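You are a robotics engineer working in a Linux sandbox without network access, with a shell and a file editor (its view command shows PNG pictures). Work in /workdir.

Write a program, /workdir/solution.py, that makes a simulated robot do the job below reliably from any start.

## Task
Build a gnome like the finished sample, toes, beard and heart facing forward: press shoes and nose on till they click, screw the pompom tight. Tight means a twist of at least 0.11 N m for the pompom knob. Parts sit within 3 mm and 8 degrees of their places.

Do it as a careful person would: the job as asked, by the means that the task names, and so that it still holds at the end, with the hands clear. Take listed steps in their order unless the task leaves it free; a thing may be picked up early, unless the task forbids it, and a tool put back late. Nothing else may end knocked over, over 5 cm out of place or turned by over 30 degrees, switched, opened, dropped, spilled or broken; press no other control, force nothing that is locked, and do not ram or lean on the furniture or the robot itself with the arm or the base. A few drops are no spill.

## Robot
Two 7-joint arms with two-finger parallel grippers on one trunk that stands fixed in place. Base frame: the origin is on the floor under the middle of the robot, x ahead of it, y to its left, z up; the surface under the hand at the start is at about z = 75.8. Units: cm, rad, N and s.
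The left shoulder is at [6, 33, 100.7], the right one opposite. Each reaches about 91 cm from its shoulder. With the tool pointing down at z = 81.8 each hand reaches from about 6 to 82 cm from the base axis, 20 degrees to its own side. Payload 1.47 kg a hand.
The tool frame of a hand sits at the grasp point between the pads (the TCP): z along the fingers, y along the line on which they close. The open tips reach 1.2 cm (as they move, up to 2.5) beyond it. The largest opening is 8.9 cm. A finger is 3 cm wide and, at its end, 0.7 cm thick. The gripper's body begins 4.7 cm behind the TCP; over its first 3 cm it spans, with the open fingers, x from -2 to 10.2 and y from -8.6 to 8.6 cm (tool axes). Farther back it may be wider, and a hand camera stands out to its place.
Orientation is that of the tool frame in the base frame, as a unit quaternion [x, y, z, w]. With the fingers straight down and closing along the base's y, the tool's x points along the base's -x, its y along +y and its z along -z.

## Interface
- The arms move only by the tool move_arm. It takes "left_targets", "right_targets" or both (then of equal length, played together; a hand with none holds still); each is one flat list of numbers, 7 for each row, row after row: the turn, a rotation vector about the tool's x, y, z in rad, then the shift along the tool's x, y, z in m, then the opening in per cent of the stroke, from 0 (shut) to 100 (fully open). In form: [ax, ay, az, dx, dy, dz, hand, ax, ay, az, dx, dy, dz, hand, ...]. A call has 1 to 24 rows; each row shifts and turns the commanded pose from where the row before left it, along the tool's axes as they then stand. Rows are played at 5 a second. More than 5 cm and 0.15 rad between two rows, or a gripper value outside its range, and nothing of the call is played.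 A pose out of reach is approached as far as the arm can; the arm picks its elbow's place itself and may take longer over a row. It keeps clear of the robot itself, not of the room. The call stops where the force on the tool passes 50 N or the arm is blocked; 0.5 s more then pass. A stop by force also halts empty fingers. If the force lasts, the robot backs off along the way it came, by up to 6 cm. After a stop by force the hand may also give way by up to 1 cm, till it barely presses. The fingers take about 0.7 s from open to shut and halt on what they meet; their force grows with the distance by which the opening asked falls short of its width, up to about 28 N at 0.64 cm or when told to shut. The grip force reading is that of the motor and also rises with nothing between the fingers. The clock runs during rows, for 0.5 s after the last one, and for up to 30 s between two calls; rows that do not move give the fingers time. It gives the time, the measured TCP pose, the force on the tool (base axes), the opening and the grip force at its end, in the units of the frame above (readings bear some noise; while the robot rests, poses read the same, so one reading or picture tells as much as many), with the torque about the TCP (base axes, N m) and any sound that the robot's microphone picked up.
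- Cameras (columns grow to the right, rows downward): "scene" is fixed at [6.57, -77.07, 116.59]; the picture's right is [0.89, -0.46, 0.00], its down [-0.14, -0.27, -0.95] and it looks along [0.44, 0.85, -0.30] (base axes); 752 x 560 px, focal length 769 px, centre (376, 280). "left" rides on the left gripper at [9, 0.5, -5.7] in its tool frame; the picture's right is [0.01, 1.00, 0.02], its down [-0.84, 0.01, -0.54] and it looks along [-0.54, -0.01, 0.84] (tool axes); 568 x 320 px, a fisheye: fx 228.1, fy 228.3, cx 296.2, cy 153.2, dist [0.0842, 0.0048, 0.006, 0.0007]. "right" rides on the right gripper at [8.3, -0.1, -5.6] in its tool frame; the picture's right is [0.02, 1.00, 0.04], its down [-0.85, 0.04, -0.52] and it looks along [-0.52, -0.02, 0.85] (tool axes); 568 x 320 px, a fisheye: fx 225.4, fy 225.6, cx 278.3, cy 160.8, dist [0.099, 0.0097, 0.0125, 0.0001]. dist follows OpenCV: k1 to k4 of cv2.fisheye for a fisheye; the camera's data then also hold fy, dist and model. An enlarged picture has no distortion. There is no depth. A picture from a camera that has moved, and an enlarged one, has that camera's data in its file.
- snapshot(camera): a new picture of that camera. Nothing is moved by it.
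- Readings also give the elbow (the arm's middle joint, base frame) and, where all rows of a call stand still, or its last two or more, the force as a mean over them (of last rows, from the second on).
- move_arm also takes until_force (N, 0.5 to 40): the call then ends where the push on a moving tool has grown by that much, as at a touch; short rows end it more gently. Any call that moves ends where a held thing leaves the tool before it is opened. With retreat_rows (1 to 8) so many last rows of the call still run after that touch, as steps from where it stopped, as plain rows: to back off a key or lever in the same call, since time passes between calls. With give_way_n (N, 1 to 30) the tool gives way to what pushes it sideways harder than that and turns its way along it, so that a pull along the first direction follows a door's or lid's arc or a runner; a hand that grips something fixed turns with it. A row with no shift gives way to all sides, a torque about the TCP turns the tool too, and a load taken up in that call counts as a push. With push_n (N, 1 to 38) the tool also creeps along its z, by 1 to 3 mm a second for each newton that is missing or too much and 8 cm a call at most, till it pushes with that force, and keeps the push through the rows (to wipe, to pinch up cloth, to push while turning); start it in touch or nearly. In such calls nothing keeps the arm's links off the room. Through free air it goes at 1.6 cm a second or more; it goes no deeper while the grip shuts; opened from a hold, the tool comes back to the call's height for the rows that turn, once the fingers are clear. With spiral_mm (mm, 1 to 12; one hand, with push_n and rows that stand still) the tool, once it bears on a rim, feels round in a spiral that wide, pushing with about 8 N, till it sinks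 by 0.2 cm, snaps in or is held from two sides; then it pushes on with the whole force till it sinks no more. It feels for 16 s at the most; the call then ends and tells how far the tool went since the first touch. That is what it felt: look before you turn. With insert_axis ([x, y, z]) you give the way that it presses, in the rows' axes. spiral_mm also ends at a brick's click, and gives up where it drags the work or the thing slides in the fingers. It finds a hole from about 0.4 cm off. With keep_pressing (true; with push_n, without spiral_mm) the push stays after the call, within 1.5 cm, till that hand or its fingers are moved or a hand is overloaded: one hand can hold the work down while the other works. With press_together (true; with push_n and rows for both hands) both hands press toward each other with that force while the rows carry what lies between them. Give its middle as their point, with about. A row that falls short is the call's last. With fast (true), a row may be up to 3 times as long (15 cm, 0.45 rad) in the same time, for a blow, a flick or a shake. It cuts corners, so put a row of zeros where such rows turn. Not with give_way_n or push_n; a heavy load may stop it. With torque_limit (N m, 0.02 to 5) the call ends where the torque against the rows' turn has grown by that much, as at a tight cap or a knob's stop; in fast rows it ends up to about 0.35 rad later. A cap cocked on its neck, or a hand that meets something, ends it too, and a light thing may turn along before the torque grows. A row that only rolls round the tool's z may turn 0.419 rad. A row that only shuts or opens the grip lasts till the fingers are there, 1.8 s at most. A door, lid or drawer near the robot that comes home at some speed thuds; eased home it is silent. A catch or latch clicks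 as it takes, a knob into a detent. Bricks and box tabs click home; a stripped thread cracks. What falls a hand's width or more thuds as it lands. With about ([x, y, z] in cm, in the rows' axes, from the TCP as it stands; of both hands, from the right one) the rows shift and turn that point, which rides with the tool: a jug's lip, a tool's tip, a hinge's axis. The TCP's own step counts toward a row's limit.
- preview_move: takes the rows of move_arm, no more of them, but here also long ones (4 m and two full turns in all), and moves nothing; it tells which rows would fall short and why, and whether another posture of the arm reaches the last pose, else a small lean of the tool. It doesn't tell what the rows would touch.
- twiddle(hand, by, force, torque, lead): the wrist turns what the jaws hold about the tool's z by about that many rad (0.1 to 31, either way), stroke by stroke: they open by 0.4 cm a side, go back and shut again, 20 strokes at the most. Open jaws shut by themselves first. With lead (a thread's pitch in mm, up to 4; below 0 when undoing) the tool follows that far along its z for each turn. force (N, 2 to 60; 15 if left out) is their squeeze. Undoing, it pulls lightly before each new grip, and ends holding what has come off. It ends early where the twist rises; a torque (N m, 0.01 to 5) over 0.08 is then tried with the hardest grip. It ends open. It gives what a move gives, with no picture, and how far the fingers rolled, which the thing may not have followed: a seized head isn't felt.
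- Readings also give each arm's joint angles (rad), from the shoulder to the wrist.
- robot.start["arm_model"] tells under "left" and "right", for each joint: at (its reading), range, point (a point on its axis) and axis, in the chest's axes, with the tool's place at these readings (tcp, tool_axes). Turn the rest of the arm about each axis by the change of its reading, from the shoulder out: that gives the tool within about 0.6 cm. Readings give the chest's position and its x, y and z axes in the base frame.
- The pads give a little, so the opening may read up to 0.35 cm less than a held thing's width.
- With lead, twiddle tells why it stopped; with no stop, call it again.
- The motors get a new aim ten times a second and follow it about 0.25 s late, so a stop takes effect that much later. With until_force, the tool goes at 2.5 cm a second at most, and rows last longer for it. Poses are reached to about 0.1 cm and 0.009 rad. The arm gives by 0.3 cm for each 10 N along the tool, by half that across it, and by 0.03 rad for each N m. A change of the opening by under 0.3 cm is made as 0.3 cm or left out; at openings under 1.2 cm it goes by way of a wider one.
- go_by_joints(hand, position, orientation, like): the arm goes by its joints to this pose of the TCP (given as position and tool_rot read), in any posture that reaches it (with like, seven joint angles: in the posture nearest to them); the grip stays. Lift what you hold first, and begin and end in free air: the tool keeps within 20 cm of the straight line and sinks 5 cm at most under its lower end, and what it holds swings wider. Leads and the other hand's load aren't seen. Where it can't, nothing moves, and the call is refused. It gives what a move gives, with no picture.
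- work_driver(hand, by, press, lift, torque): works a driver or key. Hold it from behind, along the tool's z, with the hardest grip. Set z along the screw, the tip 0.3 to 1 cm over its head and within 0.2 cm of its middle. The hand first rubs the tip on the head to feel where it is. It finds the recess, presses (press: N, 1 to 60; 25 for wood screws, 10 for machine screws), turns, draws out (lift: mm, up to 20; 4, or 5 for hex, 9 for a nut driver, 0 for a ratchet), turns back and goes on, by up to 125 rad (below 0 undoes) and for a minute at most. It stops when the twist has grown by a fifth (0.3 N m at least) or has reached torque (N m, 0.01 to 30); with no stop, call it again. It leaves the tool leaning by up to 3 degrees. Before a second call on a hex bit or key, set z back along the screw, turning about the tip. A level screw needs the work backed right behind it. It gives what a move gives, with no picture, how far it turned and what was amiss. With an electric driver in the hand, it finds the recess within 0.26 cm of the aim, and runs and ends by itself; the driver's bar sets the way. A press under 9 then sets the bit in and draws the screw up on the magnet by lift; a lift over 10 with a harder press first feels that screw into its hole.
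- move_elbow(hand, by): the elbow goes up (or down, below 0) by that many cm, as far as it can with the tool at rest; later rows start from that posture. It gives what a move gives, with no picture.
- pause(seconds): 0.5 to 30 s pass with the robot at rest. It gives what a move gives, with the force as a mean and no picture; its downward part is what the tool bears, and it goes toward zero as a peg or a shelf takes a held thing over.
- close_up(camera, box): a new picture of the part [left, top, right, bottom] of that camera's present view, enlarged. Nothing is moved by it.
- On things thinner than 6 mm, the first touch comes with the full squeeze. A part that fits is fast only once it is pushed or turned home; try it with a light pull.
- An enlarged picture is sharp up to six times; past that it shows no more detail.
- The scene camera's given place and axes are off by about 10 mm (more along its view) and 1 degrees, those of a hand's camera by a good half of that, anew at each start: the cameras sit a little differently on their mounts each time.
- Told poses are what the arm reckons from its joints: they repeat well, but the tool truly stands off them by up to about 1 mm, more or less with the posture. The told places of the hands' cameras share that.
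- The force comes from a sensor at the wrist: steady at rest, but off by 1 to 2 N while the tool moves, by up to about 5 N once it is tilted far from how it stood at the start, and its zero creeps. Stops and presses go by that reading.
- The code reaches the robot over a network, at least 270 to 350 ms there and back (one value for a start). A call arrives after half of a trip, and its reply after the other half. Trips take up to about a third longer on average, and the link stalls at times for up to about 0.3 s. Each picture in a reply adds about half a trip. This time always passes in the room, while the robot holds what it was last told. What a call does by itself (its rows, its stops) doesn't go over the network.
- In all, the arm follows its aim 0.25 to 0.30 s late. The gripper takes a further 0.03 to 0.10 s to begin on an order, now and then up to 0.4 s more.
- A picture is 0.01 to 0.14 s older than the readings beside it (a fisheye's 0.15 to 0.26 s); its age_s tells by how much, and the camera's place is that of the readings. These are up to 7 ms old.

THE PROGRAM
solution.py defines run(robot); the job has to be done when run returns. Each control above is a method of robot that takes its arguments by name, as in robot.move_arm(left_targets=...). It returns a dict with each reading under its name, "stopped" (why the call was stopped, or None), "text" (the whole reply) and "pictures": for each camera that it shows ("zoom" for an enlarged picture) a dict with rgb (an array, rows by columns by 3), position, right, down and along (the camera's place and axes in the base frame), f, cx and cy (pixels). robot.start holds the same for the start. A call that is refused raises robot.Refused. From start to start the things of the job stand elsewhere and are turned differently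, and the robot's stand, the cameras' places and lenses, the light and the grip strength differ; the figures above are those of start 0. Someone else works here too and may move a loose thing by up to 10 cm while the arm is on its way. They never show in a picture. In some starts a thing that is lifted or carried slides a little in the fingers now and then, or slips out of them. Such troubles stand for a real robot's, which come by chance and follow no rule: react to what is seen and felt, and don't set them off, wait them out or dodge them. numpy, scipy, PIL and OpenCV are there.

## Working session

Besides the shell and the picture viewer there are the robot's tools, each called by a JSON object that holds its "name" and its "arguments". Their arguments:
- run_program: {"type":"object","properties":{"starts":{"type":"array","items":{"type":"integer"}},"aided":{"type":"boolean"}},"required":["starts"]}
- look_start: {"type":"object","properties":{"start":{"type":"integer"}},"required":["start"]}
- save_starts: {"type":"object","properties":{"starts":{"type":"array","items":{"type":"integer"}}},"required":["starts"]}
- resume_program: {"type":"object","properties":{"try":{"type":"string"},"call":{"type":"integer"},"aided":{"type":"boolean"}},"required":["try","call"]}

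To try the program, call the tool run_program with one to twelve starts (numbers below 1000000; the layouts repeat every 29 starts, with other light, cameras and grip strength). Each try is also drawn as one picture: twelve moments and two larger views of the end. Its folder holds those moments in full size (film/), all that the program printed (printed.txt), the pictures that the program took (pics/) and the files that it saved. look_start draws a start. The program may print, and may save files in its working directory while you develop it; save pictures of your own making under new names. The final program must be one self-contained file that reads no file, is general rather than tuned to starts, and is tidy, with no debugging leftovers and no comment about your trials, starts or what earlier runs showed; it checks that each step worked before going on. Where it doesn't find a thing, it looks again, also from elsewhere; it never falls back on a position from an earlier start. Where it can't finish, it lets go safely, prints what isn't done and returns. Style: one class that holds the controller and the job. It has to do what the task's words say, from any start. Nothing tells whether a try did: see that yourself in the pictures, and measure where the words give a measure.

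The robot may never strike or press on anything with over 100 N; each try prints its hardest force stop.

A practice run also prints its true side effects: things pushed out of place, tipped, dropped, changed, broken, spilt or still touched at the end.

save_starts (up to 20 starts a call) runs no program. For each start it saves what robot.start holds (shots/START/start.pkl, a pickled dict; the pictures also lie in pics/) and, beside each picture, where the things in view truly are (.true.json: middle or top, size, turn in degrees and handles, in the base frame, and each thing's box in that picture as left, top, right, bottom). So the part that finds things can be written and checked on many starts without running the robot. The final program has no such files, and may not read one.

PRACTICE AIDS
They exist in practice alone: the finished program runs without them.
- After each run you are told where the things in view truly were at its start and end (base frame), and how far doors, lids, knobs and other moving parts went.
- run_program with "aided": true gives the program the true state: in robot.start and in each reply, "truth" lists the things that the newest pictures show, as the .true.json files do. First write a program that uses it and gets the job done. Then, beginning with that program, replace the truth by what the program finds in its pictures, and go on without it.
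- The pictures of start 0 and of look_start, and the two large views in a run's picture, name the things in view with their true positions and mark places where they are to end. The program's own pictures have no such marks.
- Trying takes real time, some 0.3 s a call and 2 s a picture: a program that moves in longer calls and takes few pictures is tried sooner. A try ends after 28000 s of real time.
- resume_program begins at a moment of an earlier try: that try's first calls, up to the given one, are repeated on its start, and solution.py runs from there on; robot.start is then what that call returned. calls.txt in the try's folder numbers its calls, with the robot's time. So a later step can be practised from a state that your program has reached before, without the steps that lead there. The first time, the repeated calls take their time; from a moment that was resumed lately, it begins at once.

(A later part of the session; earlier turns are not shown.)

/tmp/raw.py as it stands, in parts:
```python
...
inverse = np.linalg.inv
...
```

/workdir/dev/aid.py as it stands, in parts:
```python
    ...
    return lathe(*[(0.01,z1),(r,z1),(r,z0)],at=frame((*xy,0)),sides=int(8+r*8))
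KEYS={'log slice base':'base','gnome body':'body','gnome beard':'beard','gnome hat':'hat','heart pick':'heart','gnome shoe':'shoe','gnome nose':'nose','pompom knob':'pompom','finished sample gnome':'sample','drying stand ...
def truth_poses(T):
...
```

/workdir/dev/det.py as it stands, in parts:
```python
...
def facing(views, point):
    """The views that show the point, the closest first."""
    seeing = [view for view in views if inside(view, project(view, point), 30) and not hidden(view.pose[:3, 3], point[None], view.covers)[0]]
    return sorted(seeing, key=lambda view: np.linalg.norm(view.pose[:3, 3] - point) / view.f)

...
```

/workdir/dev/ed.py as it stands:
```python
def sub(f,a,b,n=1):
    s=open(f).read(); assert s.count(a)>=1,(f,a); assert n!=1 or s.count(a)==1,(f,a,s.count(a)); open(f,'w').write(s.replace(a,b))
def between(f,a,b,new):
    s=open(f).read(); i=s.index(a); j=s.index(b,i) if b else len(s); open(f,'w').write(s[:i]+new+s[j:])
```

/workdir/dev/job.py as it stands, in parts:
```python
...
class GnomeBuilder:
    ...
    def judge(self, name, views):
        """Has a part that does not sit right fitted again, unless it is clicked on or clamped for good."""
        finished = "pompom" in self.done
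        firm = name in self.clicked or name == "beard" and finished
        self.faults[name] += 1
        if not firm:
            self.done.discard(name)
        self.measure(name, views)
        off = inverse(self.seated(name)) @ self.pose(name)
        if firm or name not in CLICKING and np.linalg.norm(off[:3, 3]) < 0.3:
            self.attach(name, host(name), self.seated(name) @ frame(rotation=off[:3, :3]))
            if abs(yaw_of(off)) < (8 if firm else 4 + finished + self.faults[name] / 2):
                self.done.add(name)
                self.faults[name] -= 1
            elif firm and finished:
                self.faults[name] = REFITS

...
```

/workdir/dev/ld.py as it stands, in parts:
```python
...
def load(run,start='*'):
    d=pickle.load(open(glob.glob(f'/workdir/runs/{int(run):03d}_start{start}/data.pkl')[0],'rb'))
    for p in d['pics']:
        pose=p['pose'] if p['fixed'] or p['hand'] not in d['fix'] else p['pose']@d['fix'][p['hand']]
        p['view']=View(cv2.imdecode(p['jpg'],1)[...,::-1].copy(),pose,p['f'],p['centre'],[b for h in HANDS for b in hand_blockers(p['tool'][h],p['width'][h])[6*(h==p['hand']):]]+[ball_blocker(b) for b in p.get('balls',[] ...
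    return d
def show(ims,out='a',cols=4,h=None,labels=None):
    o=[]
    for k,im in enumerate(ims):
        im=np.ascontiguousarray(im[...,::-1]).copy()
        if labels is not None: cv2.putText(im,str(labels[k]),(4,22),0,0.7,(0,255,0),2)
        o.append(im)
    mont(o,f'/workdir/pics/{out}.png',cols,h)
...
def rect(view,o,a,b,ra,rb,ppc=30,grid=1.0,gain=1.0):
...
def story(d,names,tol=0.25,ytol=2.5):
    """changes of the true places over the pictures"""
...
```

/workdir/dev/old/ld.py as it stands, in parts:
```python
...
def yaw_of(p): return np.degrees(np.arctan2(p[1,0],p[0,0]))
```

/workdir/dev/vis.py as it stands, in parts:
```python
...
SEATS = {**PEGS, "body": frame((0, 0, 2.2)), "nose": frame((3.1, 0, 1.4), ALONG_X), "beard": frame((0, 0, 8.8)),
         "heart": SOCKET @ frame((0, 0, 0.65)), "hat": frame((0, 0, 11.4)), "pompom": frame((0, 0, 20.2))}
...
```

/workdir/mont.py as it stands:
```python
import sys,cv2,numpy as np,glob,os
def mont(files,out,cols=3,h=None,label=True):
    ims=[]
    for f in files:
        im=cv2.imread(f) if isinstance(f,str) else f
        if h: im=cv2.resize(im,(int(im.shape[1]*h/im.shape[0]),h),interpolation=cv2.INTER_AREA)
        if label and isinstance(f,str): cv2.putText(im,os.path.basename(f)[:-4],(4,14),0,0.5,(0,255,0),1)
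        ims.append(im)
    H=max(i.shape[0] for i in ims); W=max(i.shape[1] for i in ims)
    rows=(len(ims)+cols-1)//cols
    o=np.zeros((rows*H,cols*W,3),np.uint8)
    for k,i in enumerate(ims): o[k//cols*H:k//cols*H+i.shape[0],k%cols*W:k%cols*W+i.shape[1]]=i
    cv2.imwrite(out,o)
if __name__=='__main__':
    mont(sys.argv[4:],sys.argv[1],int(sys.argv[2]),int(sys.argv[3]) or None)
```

```bash
cd /workdir/dev; python - <<'EOF'
exec(open('ld.py').read())
d=load(47,447)
tw=lambda r,h:-Rotation.from_quat(r[h+'_tool_rot']).as_matrix()[:,2]@r[h+'_ft_torque']
k=[i for i,(n,c,a,r) in enumerate(d['log']) if 'torque_limit' in a]
T=np.array([tw(r,'left') for n,c,a,r in d['log'][k[0]-20:k[-1]] if r['left_grip_width']>4]); print(T.mean(),T.std(),T[:20],T[-20:])
for n,c,a,r in d['log'][k[-1]-16:k[-1]+24]:
        h=a.get('hand') or ('left' if 'left_targets' in a else 'right')
        print(n,'t%.1f'%r['t'],h[0],len(a.get(h+'_targets',[]))//7,'P' if 'push_n' in a else ' ','L',np.array(r['left_position']),r['left_contact_force'],r['left_grip_width'],'%.3f'%tw(r,'left'),'R',np.array(r['right_position']),r['right_contact_force'])
print(d['log'][k[-1]][3]['stopped'])
EOF
```

```text
-0.033187885809680046 0.00736569689597214 [-0.04 -0.04 -0.03 -0.03 -0.03 -0.03 -0.03 -0.04 -0.04 -0.03 -0.04 -0.04 -0.04 -0.03 -0.04 -0.04 -0.04 -0.03 -0.03 -0.06] [-0.03 -0.03 -0.03 -0.04 -0.03 -0.03 -0.03 -0.03 -0.03 -0.03 -0.03 -0.03 -0.03 -0.03 -0.03 -0.03 -0.03 -0.04 -0.03 -0.04]
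1082 t1693.7 l 2   L [56.21 -4.45 98.62] [-1.2, 0.2, -0.1] 4.28 -0.029 R [ 58.6  -10.1   80.49] [1.3, -0.2, -1.5]
1083 t1695.0 l 2   L [56.1  -4.4  98.71] [-1.5, -0.1, 0.1] 4.28 -0.027 R [ 58.6  -10.1   80.49] [1.3, -0.3, -1.5]
1084 t1696.2 l 2   L [56.16 -4.3  98.69] [-1.1, -0.1, -0.1] 4.28 -0.028 R [ 58.6  -10.1   80.49] [1.3, -0.1, -1.5]
1085 t1697.3 r 1   L [56.16 -4.31 98.69] [-1.3, -0.1, 0.0] 4.28 -0.028 R [ 58.58 -10.11  80.73] [1.0, 0.1, -1.6]
1086 t1698.4 r 1   L [56.16 -4.31 98.69] [-1.0, -0.1, 0.1] 4.28 -0.028 R [ 58.67 -10.14  80.96] [1.1, 0.4, -1.6]
1087 t1699.4 r 1   L [56.16 -4.31 98.69] [-1.2, 0.2, -0.1] 4.28 -0.028 R [ 58.67 -10.14  80.84] [0.8, 0.5, -1.8]
1088 t1700.5 r 1   L [56.16 -4.31 98.69] [-1.1, 0.0, -0.1] 4.28 -0.028 R [ 58.67 -10.13  80.75] [1.2, 0.1, -1.8]
1089 t1701.5 r 1   L [56.15 -4.31 98.69] [-1.2, -0.1, -0.1] 4.28 -0.029 R [ 58.66 -10.15  80.65] [0.9, 0.1, -1.4]
1090 t1702.6 r 1   L [56.15 -4.31 98.69] [-1.2, 0.1, -0.1] 4.28 -0.028 R [ 58.66 -10.14  80.54] [0.9, 0.0, -1.5]
1091 t1703.7 r 1   L [56.15 -4.31 98.7 ] [-1.2, 0.0, 0.0] 4.28 -0.029 R [ 58.67 -10.15  80.5 ] [0.2, 0.1, 0.8]
1092 t1704.7 r 1   L [56.14 -4.31 98.7 ] [-1.4, -0.2, -0.1] 4.28 -0.028 R [ 58.67 -10.15  80.49] [-0.8, -0.4, 3.1]
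1093 t1705.8 r 1   L [56.15 -4.31 98.7 ] [-1.3, -0.2, 0.1] 4.28 -0.028 R [ 58.66 -10.15  80.49] [1.3, 0.6, 3.8]
1094 t1706.9 r 1   L [56.14 -4.31 98.7 ] [-1.3, -0.1, 0.0] 4.28 -0.038 R [ 58.66 -10.15  80.49] [0.4, 0.2, 5.7]
1095 t1707.9 r 1   L [56.2  -4.37 98.61] [-0.8, 0.1, -0.3] 4.28 -0.029 R [ 58.66 -10.16  80.49] [-0.2, -0.2, 7.4]
1096 t1709.0 r 1   L [56.17 -4.37 98.63] [-1.0, 0.0, -0.3] 4.28 -0.038 R [ 58.69 -10.17  80.48] [-1.9, -3.1, 14.3]
1097 t1710.8 l 1   L [56.11 -4.35 98.67] [-2.9, 0.7, 0.2] 2.92 -0.039 R [ 58.77 -10.21  80.49] [-0.2, -1.4, 10.2]
1098 t1714.0 l 11 P L [56.23 -4.36 98.87] [-2.7, 0.3, -0.1] 2.88 -0.091 R [ 58.81 -10.26  80.53] [1.1, -0.9, -0.7]
1100 t1715.6 r 1   L [56.26 -4.31 98.87] [-2.4, 0.2, -0.4] 2.88 -0.059 R [ 58.75 -10.18  80.73] [0.9, -0.1, -1.9]
1101 t1716.7 r 1   L [56.25 -4.32 98.87] [-2.4, 0.4, -0.7] 2.88 -0.059 R [ 58.7  -10.09  81.  ] [1.3, -0.3, -1.8]
1102 t1717.7 r 1   L [56.26 -4.32 98.87] [-2.2, 0.5, -0.5] 2.88 -0.059 R [ 58.68 -10.07  80.84] [0.9, -0.1, -2.1]
1103 t1718.8 r 1   L [56.26 -4.32 98.87] [-2.2, 0.3, -0.1] 2.88 -0.059 R [ 58.67 -10.07  80.75] [1.1, 0.2, -2.0]
1104 t1719.8 r 1   L [56.26 -4.32 98.87] [-1.9, 0.3, -0.5] 2.88 -0.049 R [ 58.67 -10.07  80.64] [1.1, 0.3, -1.8]
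1105 t1720.9 r 1   L [56.26 -4.31 98.86] [-2.0, 0.2, -0.7] 2.88 -0.059 R [ 58.67 -10.1   80.54] [1.1, 0.3, -2.0]
1106 t1722.0 r 1   L [56.25 -4.32 98.86] [-2.3, 0.4, -0.8] 2.88 -0.049 R [ 58.66 -10.1   80.54] [2.5, -0.5, -0.1]
1107 t1723.0 r 1   L [56.25 -4.31 98.86] [-2.3, 0.5, -0.9] 2.88 -0.059 R [ 58.66 -10.1   80.53] [1.1, -0.7, 2.5]
1108 t1724.1 r 1   L [56.24 -4.31 98.86] [-2.3, 0.6, -0.8] 2.88 -0.049 R [ 58.66 -10.1   80.53] [0.1, -1.2, 4.5]
1109 t1725.2 r 1   L [56.23 -4.31 98.86] [-2.3, 0.5, -1.3] 2.88 -0.059 R [ 58.66 -10.1   80.53] [-1.5, -1.9, 8.1]
1110 t1726.2 r 1   L [56.22 -4.32 98.86] [-2.5, 0.7, -1.5] 2.88 -0.059 R [ 58.65 -10.1   80.53] [0.4, -1.1, 9.0]
1111 t1727.3 l 1   L [56.31 -4.31 98.85] [-2.1, 1.5, 0.0] 2.88 0.062 R [ 58.65 -10.06  80.52] [0.3, -0.7, 9.1]
1112 t1728.3 l 1   L [56.3  -4.28 98.84] [-0.3, 1.8, -0.1] 2.88 0.132 R [ 58.64 -10.06  80.51] [0.2, -0.7, 9.2]
1113 t1729.4 l 1   L [56.23 -4.34 98.86] [-0.3, 1.6, -0.5] 2.88 0.124 R [ 58.64 -10.07  80.53] [0.2, -0.6, 8.9]
1114 t1730.7 r 2   L [56.22 -4.32 98.85] [-0.7, 1.5, 0.2] 2.88 0.043 R [ 58.65 -10.06  80.54] [1.5, -0.5, 1.4]
1115 t1731.9 l 1   L [56.22 -4.32 98.86] [-1.1, 0.3, 0.4] 4.28 -0.029 R [58.64 -9.98 80.51] [1.7, 0.1, -1.0]
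1116 t1733.4 l 3   L [ 56.19  -4.35 102.24] [-1.2, -0.2, 0.0] 4.28 -0.039 R [58.64 -9.98 80.51] [0.7, -0.2, -1.8]
1117 t1734.9 l 0   L [ 53.39   3.19 108.32] [-0.9, 0.0, 0.3] 4.28 -0.031 R [58.65 -9.95 80.52] [0.9, 0.2, -2.2]
1118 t1737.2 l 0   L [ 48.37  22.22 114.63] [-0.7, -0.1, 0.4] 4.28 -0.031 R [ 58.66 -10.03  80.52] [1.2, 0.1, -1.9]
1119 t1738.8 l 0   L [ 36.75  35.67 115.11] [-1.4, 0.6, -0.1] 4.28 -0.022 R [58.65 -9.98 80.55] [1.1, 0.2, -1.8]
1120 t1741.0 l 0   L [ 29.97  43.89 111.56] [-1.1, -0.1, 0.0] 4.28 -0.030 R [ 58.61 -10.01  80.51] [1.6, 0.0, -1.7]
1121 t1743.0 r 6   L [ 30.04  44.   111.55] [-1.0, 0.1, 0.0] 4.28 -0.030 R [ 60.35 -13.99  85.13] [1.2, -0.2, -1.9]
1122 t1745.1 r 0   L [ 30.03  43.99 111.56] [-1.3, -0.3, 0.4] 4.28 -0.040 R [ 56.81 -23.59  95.12] [1.5, 0.1, -1.4]
stopped in row 7 (left hand): the torque grew by the amount asked; the commanded pose is now the measured one
```

```bash
cd /workdir/dev; cat > t_heart.py <<'EOF'
exec(open('ld.py').read())
import re
for run in (32,33,34,38,39,43):
  for f in sorted(glob.glob(f'/workdir/runs/{run:03d}_start*/data.pkl')):
    try: d=pickle.load(open(f,'rb'))
    except Exception as e: continue
    out=[]
    for ft in d['fits']:
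        if ft['name']=='heart' and 'spread' in ft and len(ft['idx'])==2 and ft['spread'][3]==0.3:
            p=ft['fit'][0]; b=ft['poses']['base']
            if p[2,2]<0.9: continue
            T={KEYS.get(t['name']):t for t in d['pics'][ft['idx'][-1]]['truth'] or [] if 'size' in t}
            if 'heart' in T and 'base' in T:
                m=(yaw_of(inverse(b@SEATS['heart'])@p)+90)%180-90; t=(T['heart']['yaw']-T['base']['yaw']+90)%180-90
                out.append('%.0f/%.1f'%(t,m))
    print(f.split('/')[3],' '.join(out))
EOF
python t_heart.py
```

```text
032_start310 3/3.6 3/3.9 5/5.2 5/2.2 4/4.9
032_start316 -4/-4.8 -4/-5.1 -4/-4.8 2/1.4 5/4.3
032_start318 1/1.1 1/0.6 2/1.3
032_start340 
032_start344 -1/-0.9 -1/-0.2 -5/-4.0
032_start345 
032_start346 -1/-1.7 -1/-1.3 -6/-5.6 -6/-4.7 -2/-1.9
032_start347 
033_start340 
033_start345 
033_start347 1/0.9 1/1.3 1/0.8
033_start348 
033_start349 
033_start350 1/0.3 1/0.4 3/1.8
033_start351 
033_start352 
034_start340 
034_start345 0/0.1 0/0.4 2/1.0
034_start348 0/-0.6 0/-0.4 -1/0.1
034_start349 3/3.7
034_start351 1/0.7 1/0.6 -7/-7.2 -7/-8.3 0/-0.5
034_start352 0/-1.8 0/-1.0 2/1.3
034_start357 0/0.6 0/0.6 1/1.6
034_start358 0/-0.1
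038_start382 -3/-2.9 -5/-3.9 -8/-7.1 -8/-7.6 -1/-0.2
038_start383 0/-0.1 0/0.1 -3/-3.3
038_start384 0/0.5 0/0.5 2/1.3
038_start385 -1/-0.8 -1/-1.6 -12/-12.6 -11/-21.7
038_start387 0/0.6 2/1.4 7/5.9 7/5.1 9/8.7 9/7.1 6/5.5 6/5.2
038_start388 -2/-2.3 -3/-2.9 -5/-5.5 -5/-4.6 1/-0.0
038_start389 -1/0.1 -1/-0.5 -7/-8.5 -7/-8.3 2/0.9
038_start390 0/-0.3 0/-0.6 0/-0.2
038_start391 -2/-0.7 -2/-1.0 -2/-0.9
038_start393 -2/-1.8 -2/-1.4 0/1.0
039_start411 -1/-0.2 -1/-0.4 -3/-3.5
039_start412 0/-0.3 0/-0.0 -5/-4.9
039_start414 0/0.3 0/0.5 -1/-0.7
039_start418 
039_start423 -1/-0.4 -1/0.6 1/2.0
039_start424 -6/-4.4 -6/-5.9 -6/-3.7 -2/-2.3 -8/-8.1 -8/-5.1 -3/-3.6
039_start425 -80/-0.0
039_start426 -2/-1.3 -2/-1.9 -4/-3.4
039_start427 1/1.5 1/1.6 4/4.1
039_start428 0/0.1 0/-0.1 0/0.2
043_start429 0/-1.0 0/-0.6 -3/-3.1
043_start430 -1/-0.8 -1/-0.8 0/0.4
043_start431 0/-0.2 0/-0.1 1/1.1
043_start432 0/-0.5 0/0.8 -3/-2.1
043_start433 0/-0.5 0/-0.4 -2/-2.0
043_start434 
043_start435 -1/-1.7 -1/-1.8 -6/-5.6 -6/-5.2 -2/-1.9
043_start436 0/0.3 0/-0.0 4/2.3
043_start437 0/-0.1 0/0.1 7/4.0
043_start438 0/-1.1 0/-0.7 -1/-2.3
043_start439 0/-0.0 0/0.6 5/4.1
043_start447 -10/-10.2 -10/-8.3 2/1.7 2/1.9 -7/-8.0 -7/-7.4 1/0.0
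```

```bash
cd /workdir/dev
python - <<'EOF'
from ed import *
sub('job.py','4 + finished + self.faults[name] / 2','4 + self.faults[name] / 2')
exec(open('ld.py').read())
d=load(43,434); P=d['pics']
story(d,['heart','hat'],0.6,15)
T=[t for t in P[-3]['truth'] if 'heart pick' in t['name']] or [t for p in P[-20:] for t in p['truth'] if 'heart pick' in t['name']]
print(T[-1]); c=np.array(T[-1]['centre'])
V=facing([p['view'] for p in P[-48:]],c)[:4]
show([rect(v,c,(0,-1,0),(1,0,0),(-10,10),(-10,10),22,0,1.3) for v in V],cols=4)
EOF
cat det.py | sed -n 1,141p
```

```text
#15  hat[42.4, 10.5, 79.8] 37 heart[53.8, 19.4, 75.9] -57
#882  heart[44.6, 8.1, 76.6] 42
{'name': 'heart pick', 'centre': [44.6, 8.1, 76.6], 'size': [4.0, 1.2, 11.9], 'yaw': 42.0, 'tilt': 81, 'foot_top_z': [73.6, 79.5]}
# ---- finding things on the table

CELL = 0.4
TALL = 16  # how high unknown things may stand
GRID = np.stack(np.meshgrid(np.arange(15, 100, CELL), np.arange(-62, 70, CELL), indexing="ij"), -1)
# a patch: its radius, the radii of the ring round it, and how much brighter, redder and bluer than that ring it is
Look = namedtuple("Look", "mark merit patches")
LOOKS = {
    "base": Look((0, 0, 2.2), 0.12, [(6.5, 7.3, 9.5, 0.95, 0.03, -0.17)]),
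    "sample": Look((0, 0, 2.2), 0.08, [(6.5, 7.3, 9.5, 0.7, 0.1, -0.1)]),
    "hat": Look((0, 0, 2.0), 0.17, [(2.5, 3.2, 4.4, 0.8, 0.48, 0.15)]),
    "body": Look((0, 0, 5.5), 0.11, [(2.6, 3.1, 4.4, 0.7, 0.0, 0.0)]),
    "beard": Look((0, 0, 2.6), 0.08, [(0.2, 0.9, 2.5, -1.0, 0.1, -0.1), (2.6, 3.1, 4.4, 0.5, -0.08, 0.06)]),
    "heart": Look((0, 0, 10.4), 0.22, [(1.3, 2.1, 3.0, 0.9, 1.05, 0.25)]),
    "pompom": Look((0, 0, 1.3), 0.25, [(1.3, 1.7, 2.7, 0.95, -0.03, -0.02)]),
    "nose": Look((0, 0, 0.9), 0.25, [(0.9, 1.3, 2.3, 0.95, 0.08, -0.15)]),
    "shoe": Look((0.6, 0, 1.0), 0.14, [(1.2, 1.9, 2.9, 0.4, 0.32, -0.22)]),
}
RESTS = {"beard": [frame((0, 0, 6.8))], "heart": LYING["heart"]}

def paint(image, view, pieces, value, border):
    """Paints over where the view shows the pieces."""
    for piece in pieces:
        ahead = piece.points[(piece.points - view.pose[:3, 3]) @ view.pose[:3, 2] > 1]
        if len(ahead):
            hull = cv2.convexHull(np.rint(np.clip(project(view, ahead), -9999, 9999)).astype(np.int32))
            cv2.fillConvexPoly(image, hull, value)
            cv2.polylines(image, [hull], True, value, border)
    return image

def tones(view):
    """Brightness, redness and blueness on a log scale; NaN where the view is covered."""
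    red, green, blue = cv2.split(np.log(cv2.GaussianBlur(view.rgb.astype(np.float32), (0, 0), 1.5) + 8))
    return paint(cv2.merge([np.maximum(red, 4), red - green, blue - green]), view, view.covers, [np.nan] * 3, 5)

def layer(views, images, height, grid=GRID):
    """What each image shows at the grid's points at that height; NaN where it does not see them."""
    points = np.dstack([grid, np.full(grid.shape[:2], height)])
    maps = (np.clip(project(view, points), -9, 9999).astype(np.float32) for view in views)
    return np.array([cv2.remap(image, pixels, None, cv2.INTER_NEAREST, borderValue=[np.nan] * 3)
                     for image, pixels in zip(images, maps)])

def blobs(views, patches, height):
    """The places where the views agree on such patches at that height, with their scores, the likeliest first."""
    stack = layer(views, map(tones, views), height)
    count = np.isfinite(stack).sum(0)
    seen = (count >= 2).astype(np.float32)
    agreed = np.nan_to_num(np.take_along_axis(np.sort(stack, 0), np.maximum(count - 1, 0)[None] // 2, 0)[0])
    score = seen[..., 0] * np.minimum(count[..., 0] / 4, 1) ** 0.3
    for inner, gap, outer, *contrast in patches:
        reach = int(outer / CELL)
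        distance = CELL * np.hypot(*np.mgrid[-reach:reach + 1, -reach:reach + 1])
        means, scatter = [], 0
        for kernel, weight in (distance <= inner, 0.5), ((distance >= gap) & (distance <= outer), 2):
            share, first, second = (cv2.filter2D(seen * agreed ** power, -1, kernel / kernel.sum()) for power in range(3))
            means.append(first / np.maximum(share, 0.01))
            variance = np.abs(second / np.maximum(share, 0.01) - means[-1] ** 2)
            scatter = scatter + weight * variance @ [1, 3, 3] + (1 - share[..., 0]) ** 3
        found, wanted = (means[0] - means[1]) * [1, 2, 2], np.array(contrast) * [1, 2, 2]
        match = found @ wanted / (wanted @ wanted)
        stray = ((found - match[..., None] * wanted) ** 2).sum(-1)
        noise = np.sqrt(1 + 6 * (scatter + stray) / (wanted @ wanted))
        score = score * (np.tanh(np.maximum(match, 0)) / noise) ** (1 / len(patches))
    peaks = (score == ndimage.maximum_filter(score, 2 * reach + 1)) & (score > 0.18)
    return sorted(zip(score[peaks], np.c_[GRID[peaks], np.full(peaks.sum(), height)]), key=lambda peak: -peak[0])

def evidence(views, shape, pose, reach=0.3):
    """How well the outline lies on edges at the best level shift of the pose within reach; and that pose."""
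    shifts = np.array([(x, y, 0) for x, y in product(np.linspace(-0.7, 0.7, 15) * reach, repeat=2)])
    pieces, scores = [moved(piece, pose) for piece in shape], np.zeros(len(shifts))
    for view in views:
        points, normals = seen_outline(view, pieces, 0.12)
        strength = ndimage.maximum_filter1d(edge_strength(view, points, normals, reach), 1 + 2 * round(3 / reach))
        columns = np.rint(20 + shifts @ normals.T * 20 / reach).astype(int)
        scores += (strength / (strength + 20) - 0.3)[np.arange(len(points)), columns].sum(1)
    return scores.max(), shifted(pose, shifts[scores.argmax()])

def likeliest(views, shape, poses, reach=0.3):
    """The poses, each shifted to suit the views, the best first."""
    return [pose for _, pose in sorted((evidence(views, shape, pose, reach) for pose in poses), key=lambda entry: -entry[0])]

def facing(views, point):
    """The views that show the point, the closest first."""
    seeing = [view for view in views if inside(view, project(view, point), 30) and not hidden(view.pose[:3, 3], point[None], view.covers)[0]]
    return sorted(seeing, key=lambda view: np.linalg.norm(view.pose[:3, 3] - point) / view.f)

def recognise(views, name, shape, rest, point):
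    """The fit of the part in that resting pose with its mark at the point, turned as suits the views best."""
    views = facing(views, point)[:5]
    pose = shifted(rest, point - carry(rest, LOOKS[kind(name)].mark))
    if len(views) < 2:
        return Fit(pose, 0, 0, 0)
    turning = SYMMETRY[kind(name)] < 3 or abs(rest[2, 2]) < 0.99
    if turning:
        poses = [frame(point, yawed(yaw)) @ shifted(pose, -point) for yaw in range(0, 360, 6)]
        pose = likeliest(views[:4], shape, poses, 0.9)[0]
    return fit_pose(shape, pose, views, [0.001, 0.001, 0.1 if turning else 0.001, 0.35, 0.35, 0.1, 0.01], frame(point))

def recognise_lying(views, name, shape, point):
    """The best fit of a part near the point among all the ways in which it can lie."""
    poses, middle = [], MIDDLES[name]
    for rest in LYING[name]:
        step = 360 if SYMMETRY[name] > 2 and abs(rest[2, 2]) > 0.999 else 5 if name == "heart" else 12
        poses += [frame(point, yawed(yaw)) @ shifted(rest, -carry(rest, middle) * [1, 1, 0]) for yaw in range(0, 360, step)]
    rough = likeliest(views, shape, poses, 3.0)[0]
    poses = likeliest(views, shape, [shifted(pose, (carry(rough, middle) - point) * [1, 1, 0]) for pose in poses], 0.9)
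    plain = [pose for pose in poses if abs(pose[2, 2]) > 0.999]
    fits = [fit_pose(shape, pose, views, [0.1] * 3 + [0.2] * 3 + [0.01], frame(carry(pose, middle))) for pose in poses[:8]]
    fits += [fit_pose(shape, pose, views, [0.01, 0.01, 0.1] + [0.2] * 3 + [0.01], frame(carry(pose, middle))) for pose in plain[:2]]
    return max(fits, key=lambda fit: fit.length * (fit.support - 0.6 + 0.01 * (fit.pose[2, 2] > 0.999)))

def carve(views, known, table, bench):
    """Points in the unknown low things on the table: what most views show warmer or brighter than the bench."""
    grid, heights, masks = GRID[::2, ::2], table + np.arange(1, 5.6, 0.75), []
    for view in views:
        image = tones(view)
        bare = layer([view], [image], table, bench[None])[0, 0]
        bare = bare[np.isfinite(bare[:, 0])]
        bright, red, blue = cv2.split(image - np.median(bare, 0) if len(bare) > 10 else image * np.nan)
        mask = ((red - blue > 0.2) | (red > 0.25) | (bright > 0.6) & (blue < 0.13)) & (image[..., 0] > 4.1)
        masks.append(paint(np.where(np.isnan(bright), bright, mask), view, known, 0.4, 9))
    stack = np.array([layer(views, masks, height, grid) for height in heights])
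    count = np.isfinite(stack).sum(1)
    level, *cell = np.nonzero(np.minimum.accumulate((count >= 2) & (np.nansum(stack, 1) > 0.7 * count)))
    return np.c_[grid[tuple(cell)], heights[level]]

def outskirts(places, table):
    """Points that wall off the table far from these places, where tall things may stand."""
    grid = GRID[::8, ::8].reshape(-1, 2)
    away = cKDTree(places).query(grid)[0] * (grid[:, 0] > places[:, 0].min())
    return np.array([(*cell, table + height) for cell, distance in zip(grid, away) if distance > 19
                     for height in (np.linspace(3, TALL, 5) if distance < 23 else [TALL])])

def mat_edge(view, table):
    """How far ahead the blue cutting mat begins; the parts lie in front of it."""
    bright, _, blue = np.moveaxis(layer([view], [tones(view)], table)[0], -1, 0)
    lane = np.isfinite(bright) & (np.abs(GRID[..., 1] - view.pose[1, 3]) < 12)
    bluish = lane & (bright > 4) & (blue > np.nanpercentile(blue, 30) + 0.12)
    rows = ndimage.uniform_filter1d(bluish.sum(1) / np.maximum(lane.sum(1), 1), 9) > 0.3
    return GRID[rows, 0, 0].min(initial=85)
```

View /workdir/pics/a.png

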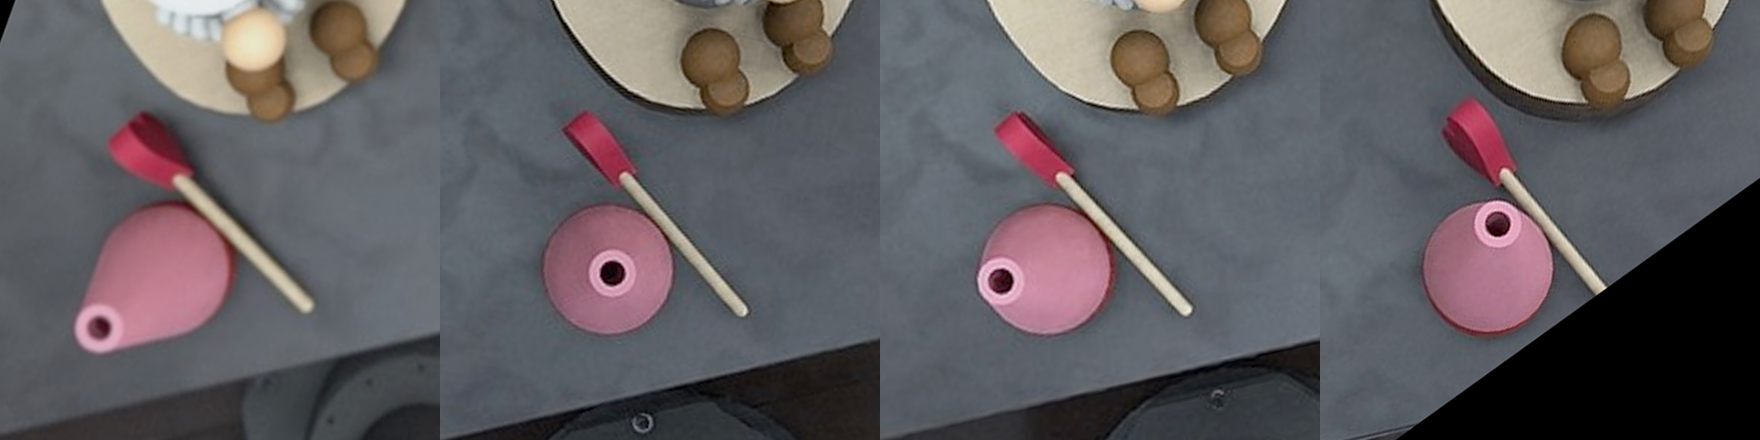

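```bash
cd /workdir/dev; grep -n "examine\|found heart\|!!" ../runs/043_start434/log.txt | cut -c1-200; grep -n -A6 "^def pointing" core.py; grep -n "heart\|ALONG_X =" vis.py core.py; python - <<'EOF'
import pickle
d=pickle.load(open(f'/workdir/runs/043_start434/data.pkl','rb')); print([m[0] for m in d['marks']]); print([(i,p['tag']) for i,p in enumerate(d['pics'])][-130:])
EOF
grep "==" ../runs/043_start434/log.txt | tail -4
```

```text
8:#102 t156   found heart [58.79 22.64 76.05] 57 up [-1. -0. -0.]
103:#412 t577 !! the body does not go on
183:#780 t1155 !! the heart slipped out
191:#860 t1268   found heart [58.93 22.88 76.08] 53 up [-1. -0. -0.]
197:#875 t1304 !! the heart slipped out
205:#953 t1418   found heart [0. 0. 0.] 0 up [0. 0. 1.]
206:#977 t1468 -- examine123 heart [47.8 10.8 76.6] False [0. 0. 6.] tilt 0 true [([44.6, 8.1, 76.6], 81)]
207:#1000 t1507 -- examine124 heart [68.2 14.8 76.6] False [0. 0. 6.] tilt 0 true [([44.6, 8.1, 76.6], 81)]
208:#1024 t1549 -- examine125 heart [61.4 36.  76.6] False [0. 0. 6.] tilt 0 true [([44.6, 8.1, 76.6], 81)]
216:#1101 t1663   found heart [0. 0. 0.] 0 up [0. 0. 1.]
217:#1126 t1716 -- examine131 heart [64.6 30.4 76.6] False [0. 0. 6.] tilt 0 true [([44.6, 8.1, 76.6], 81)]
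218:#1151 t1760 -- examine132 heart [64.6 38.4 76.6] False [0. 0. 6.] tilt 0 true [([44.6, 8.1, 76.6], 81)]
219:#1177 t1804 -- examine133 heart [79.8  0.4 76.6] False [0. 0. 6.] tilt 0 true [([44.6, 8.1, 76.6], 81)]
227:#1250 t1914   found heart [0. 0. 0.] 0 up [0. 0. 1.]
228:#1275 t1963 -- examine139 heart [68.2 32.8 76.6] False [0. 0. 6.] tilt 0 true [([44.6, 8.1, 76.6], 81)]
229:#1299 t2003 -- examine140 heart [81.   4.8 76.6] False [0. 0. 6.] tilt 0 true [([44.6, 8.1, 76.6], 81)]
230:#1325 t2046 -- examine141 heart [89.  56.8 76.6] False [0. 0. 6.] tilt 0 true [([44.6, 8.1, 76.6], 81)]
238:#1401 t2162   found heart [0. 0. 0.] 0 up [0. 0. 1.]
239:#1425 t2212 -- examine147 heart [47.8 10.8 76.6] False [0. 0. 6.] tilt 0 true [([44.6, 8.1, 76.6], 81)]
240:#1448 t2253 -- examine148 heart [68.2 14.8 76.6] False [0. 0. 6.] tilt 0 true [([44.6, 8.1, 76.6], 81)]
241:#1472 t2296 -- examine149 heart [61.4 36.  76.6] False [0. 0. 6.] tilt 0 true [([44.6, 8.1, 76.6], 81)]
249:#1549 t2413   found heart [0. 0. 0.] 0 up [0. 0. 1.]
250:#1575 t2465 -- examine155 heart [79.8  0.4 76.6] False [0. 0. 6.] tilt 0 true [([44.6, 8.1, 76.6], 81)]
251:#1600 t2508 -- examine156 heart [65.  30.4 76.6] False [0. 0. 6.] tilt 0 true [([44.6, 8.1, 76.6], 81)]
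252:#1625 t2551 -- examine157 heart [64.6 38.4 76.6] False [0. 0. 6.] tilt 0 true [([44.6, 8.1, 76.6], 81)]
260:#1698 t2659   found heart [0. 0. 0.] 0 up [0. 0. 1.]
261:#1723 t2711 -- examine163 heart [68.2 32.4 76.6] False [0. 0. 6.] tilt 0 true [([44.6, 8.1, 76.6], 81)]
262:#1747 t2753 -- examine164 heart [81.   4.8 76.6] False [0. 0. 6.] tilt 0 true [([44.6, 8.1, 76.6], 81)]
263:#1773 t2797 -- examine165 heart [89.  56.8 76.6] False [0. 0. 6.] tilt 0 true [([44.6, 8.1, 76.6], 81)]
56:def pointing(heading, tilt=0.0, roll=0.0):
57-    """The tool's rotation with its -x toward the heading and its fingers tilted that way from straight down."""
58-    return yawed(heading) @ turn([rad(roll), 0, 0]) @ turn([0, -rad(tilt), 0]) @ np.diag([-1.0, 1.0, -1.0])
59-
60-def cross(a, b):
61-    return a[..., [1, 2, 0]] * b[..., [2, 0, 1]] - a[..., [2, 0, 1]] * b[..., [1, 2, 0]]
62-
vis.py:42:    """One half of the heart."""
vis.py:46:ALONG_X = turn([0, np.pi / 2, 0])
vis.py:63:    "heart": [turned((0.2, 0), (0.3, 0.15), (0.3, 8.5)), lobe(-1), lobe(1)],
vis.py:67:         "heart": SOCKET @ frame((0, 0, 0.65)), "hat": frame((0, 0, 11.4)), "pompom": frame((0, 0, 20.2))}
vis.py:69:ENTRIES = {"shoe": 0.9, "nose": 0.9, "heart": 1.55, **{name: 21.4 - SEATS[name][2, 3] for name in ("body", "beard", "hat", "pompom")}}
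vis.py:70:SYMMETRY = {"base": 1, "sample": 1, "shoe": 1, "beard": 1, "heart": 2, "body": 24, "hat": 24, "nose": 24, "pompom": 24}
vis.py:71:SHAPES["sample"] = [moved(piece, SEATS[name]) for name in ("hat", "pompom", "heart") for piece in SHAPES[name]]
[102, 168, 239, 514, 577, 697, 766, 860]
[(229, '#1079'), (230, '#1083'), (231, '#1087'), (232, '#1090'), (233, '#1094'), (234, '#1098'), (235, '#1106'), (236, '#1111'), (237, '#1117'), (238, '#1122'), (239, '#1131'), (240, '#1136'), (241, '#1142'), (242, '#1147'), (243, '#1157'), (244, '#1161'), (245, '#1169'), (246, '#1173'), (247, '#1182'), (248, '#1189'), (249, '#1192'), (250, '#1196'), (251, '#1200'), (252, '#1203'), (253, '#1207'), (254, '#1211'), (255, '#1218'), (256, '#1225'), (257, '#1228'), (258, '#1232'), (259, '#1236'), (260, '#1239'), (261, '#1243'), (262, '#1248'), (263, '#1255'), (264, '#1260'), (265, '#1266'), (266, '#1271'), (267, '#1280'), (268, '#1284'), (269, '#1291'), (270, '#1295'), (271, '#1305'), (272, '#1309'), (273, '#1317'), (274, '#1321'), (275, '#1330'), (276, '#1337'), (277, '#1340'), (278, '#1344'), (279, '#1348'), (280, '#1351'), (281, '#1355'), (282, '#1360'), (283, '#1367'), (284, '#1374'), (285, '#1378'), (286, '#1382'), (287, '#1386'), (288, '#1389'), (289, '#1393'), (290, '#1398'), (291, '#1406'), (292, '#1411'), (293, '#1418'), (294, '#1422'), (295, '#1430'), (296, '#1435'), (297, '#1440'), (298, '#1445'), (299, '#1453'), (300, '#1458'), (301, '#1463'), (302, '#1468'), (303, '#1477'), (304, '#1484'), (305, '#1488'), (306, '#1492'), (307, '#1496'), (308, '#1499'), (309, '#1503'), (310, '#1508'), (311, '#1516'), (312, '#1523'), (313, '#1527'), (314, '#1531'), (315, '#1535'), (316, '#1538'), (317, '#1542'), (318, '#1546'), (319, '#1555'), (320, '#1559'), (321, '#1567'), (322, '#1571'), (323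, '#1580'), (324, '#1585'), (325, '#1591'), (326, '#1596'), (327, '#1605'), (328, '#1610'), (329, '#1616'), (330, '#1621'), (331, '#1630'), (332, '#1637'), (333, '#1640'), (334, '#1644'), (335, '#1648'), (336, '#1651'), (337, '#1655'), (338, '#1659'), (339, '#1666'), (340, '#1673'), (341, '#1676'), (342, '#1680'), (343, '#1684'), (344, '#1687'), (345, '#1691'), (346, '#1696'), (347, '#1703'), (348, '#1708'), (349, '#1714'), (350, '#1719'), (351, '#1728'), (352, '#1732'), (353, '#1739'), (354, '#1743'), (355, '#1753'), (356, '#1757'), (357, '#1765'), (358, '#1769')]
#577 t835 == nose
#697 t1028 == beard
#766 t1134 == heart
#860 t1268 == heart
```

```bash
cd /workdir/dev; cp job.py old/job_e19.py; cp geo.py old/geo_e19.py; cp det.py old/det_e19.py; grep -n "RESTS\|MIDDLES\|UPRIGHT" geo.py det.py job.py | cut -c1-170
```

```text
geo.py:45:MIDDLES = {name: (points.min(0) + points.max(0)) / 2 for name, points in SKINS.items()}
det.py:19:RESTS = {"beard": [frame((0, 0, 6.8))], "heart": LYING["heart"]}
det.py:101:    poses, middle = [], MIDDLES[name]
job.py:17:UPRIGHT = {"beard": (0.6, 0, 0.8), "heart": (-1, 0, 0)}
job.py:527:        for rest in RESTS.get(name, [np.eye(4)]):
job.py:694:        tree, rest, rests = self.obstacles(name), RESTS.get(name, [np.eye(4)])[0], []
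job.py:695:        rest = shifted(rest, -carry(rest, MIDDLES[kind(name)]) * [1, 1, 0])
job.py:729:            lean = np.arccos(np.clip(poses[:, 2, :3] @ UPRIGHT.get(name, UP), -1, 1))
job.py:732:            pose = shifted(poses[k], (drop[k] - bottom[k]) * UP - carry(poses[k], MIDDLES[kind(name)]) * [1, 1, 0])
job.py:1085:        if not self.on_stand(name) and not self.examine(name, carry(self.pose(name), MIDDLES[kind(name)])):
```

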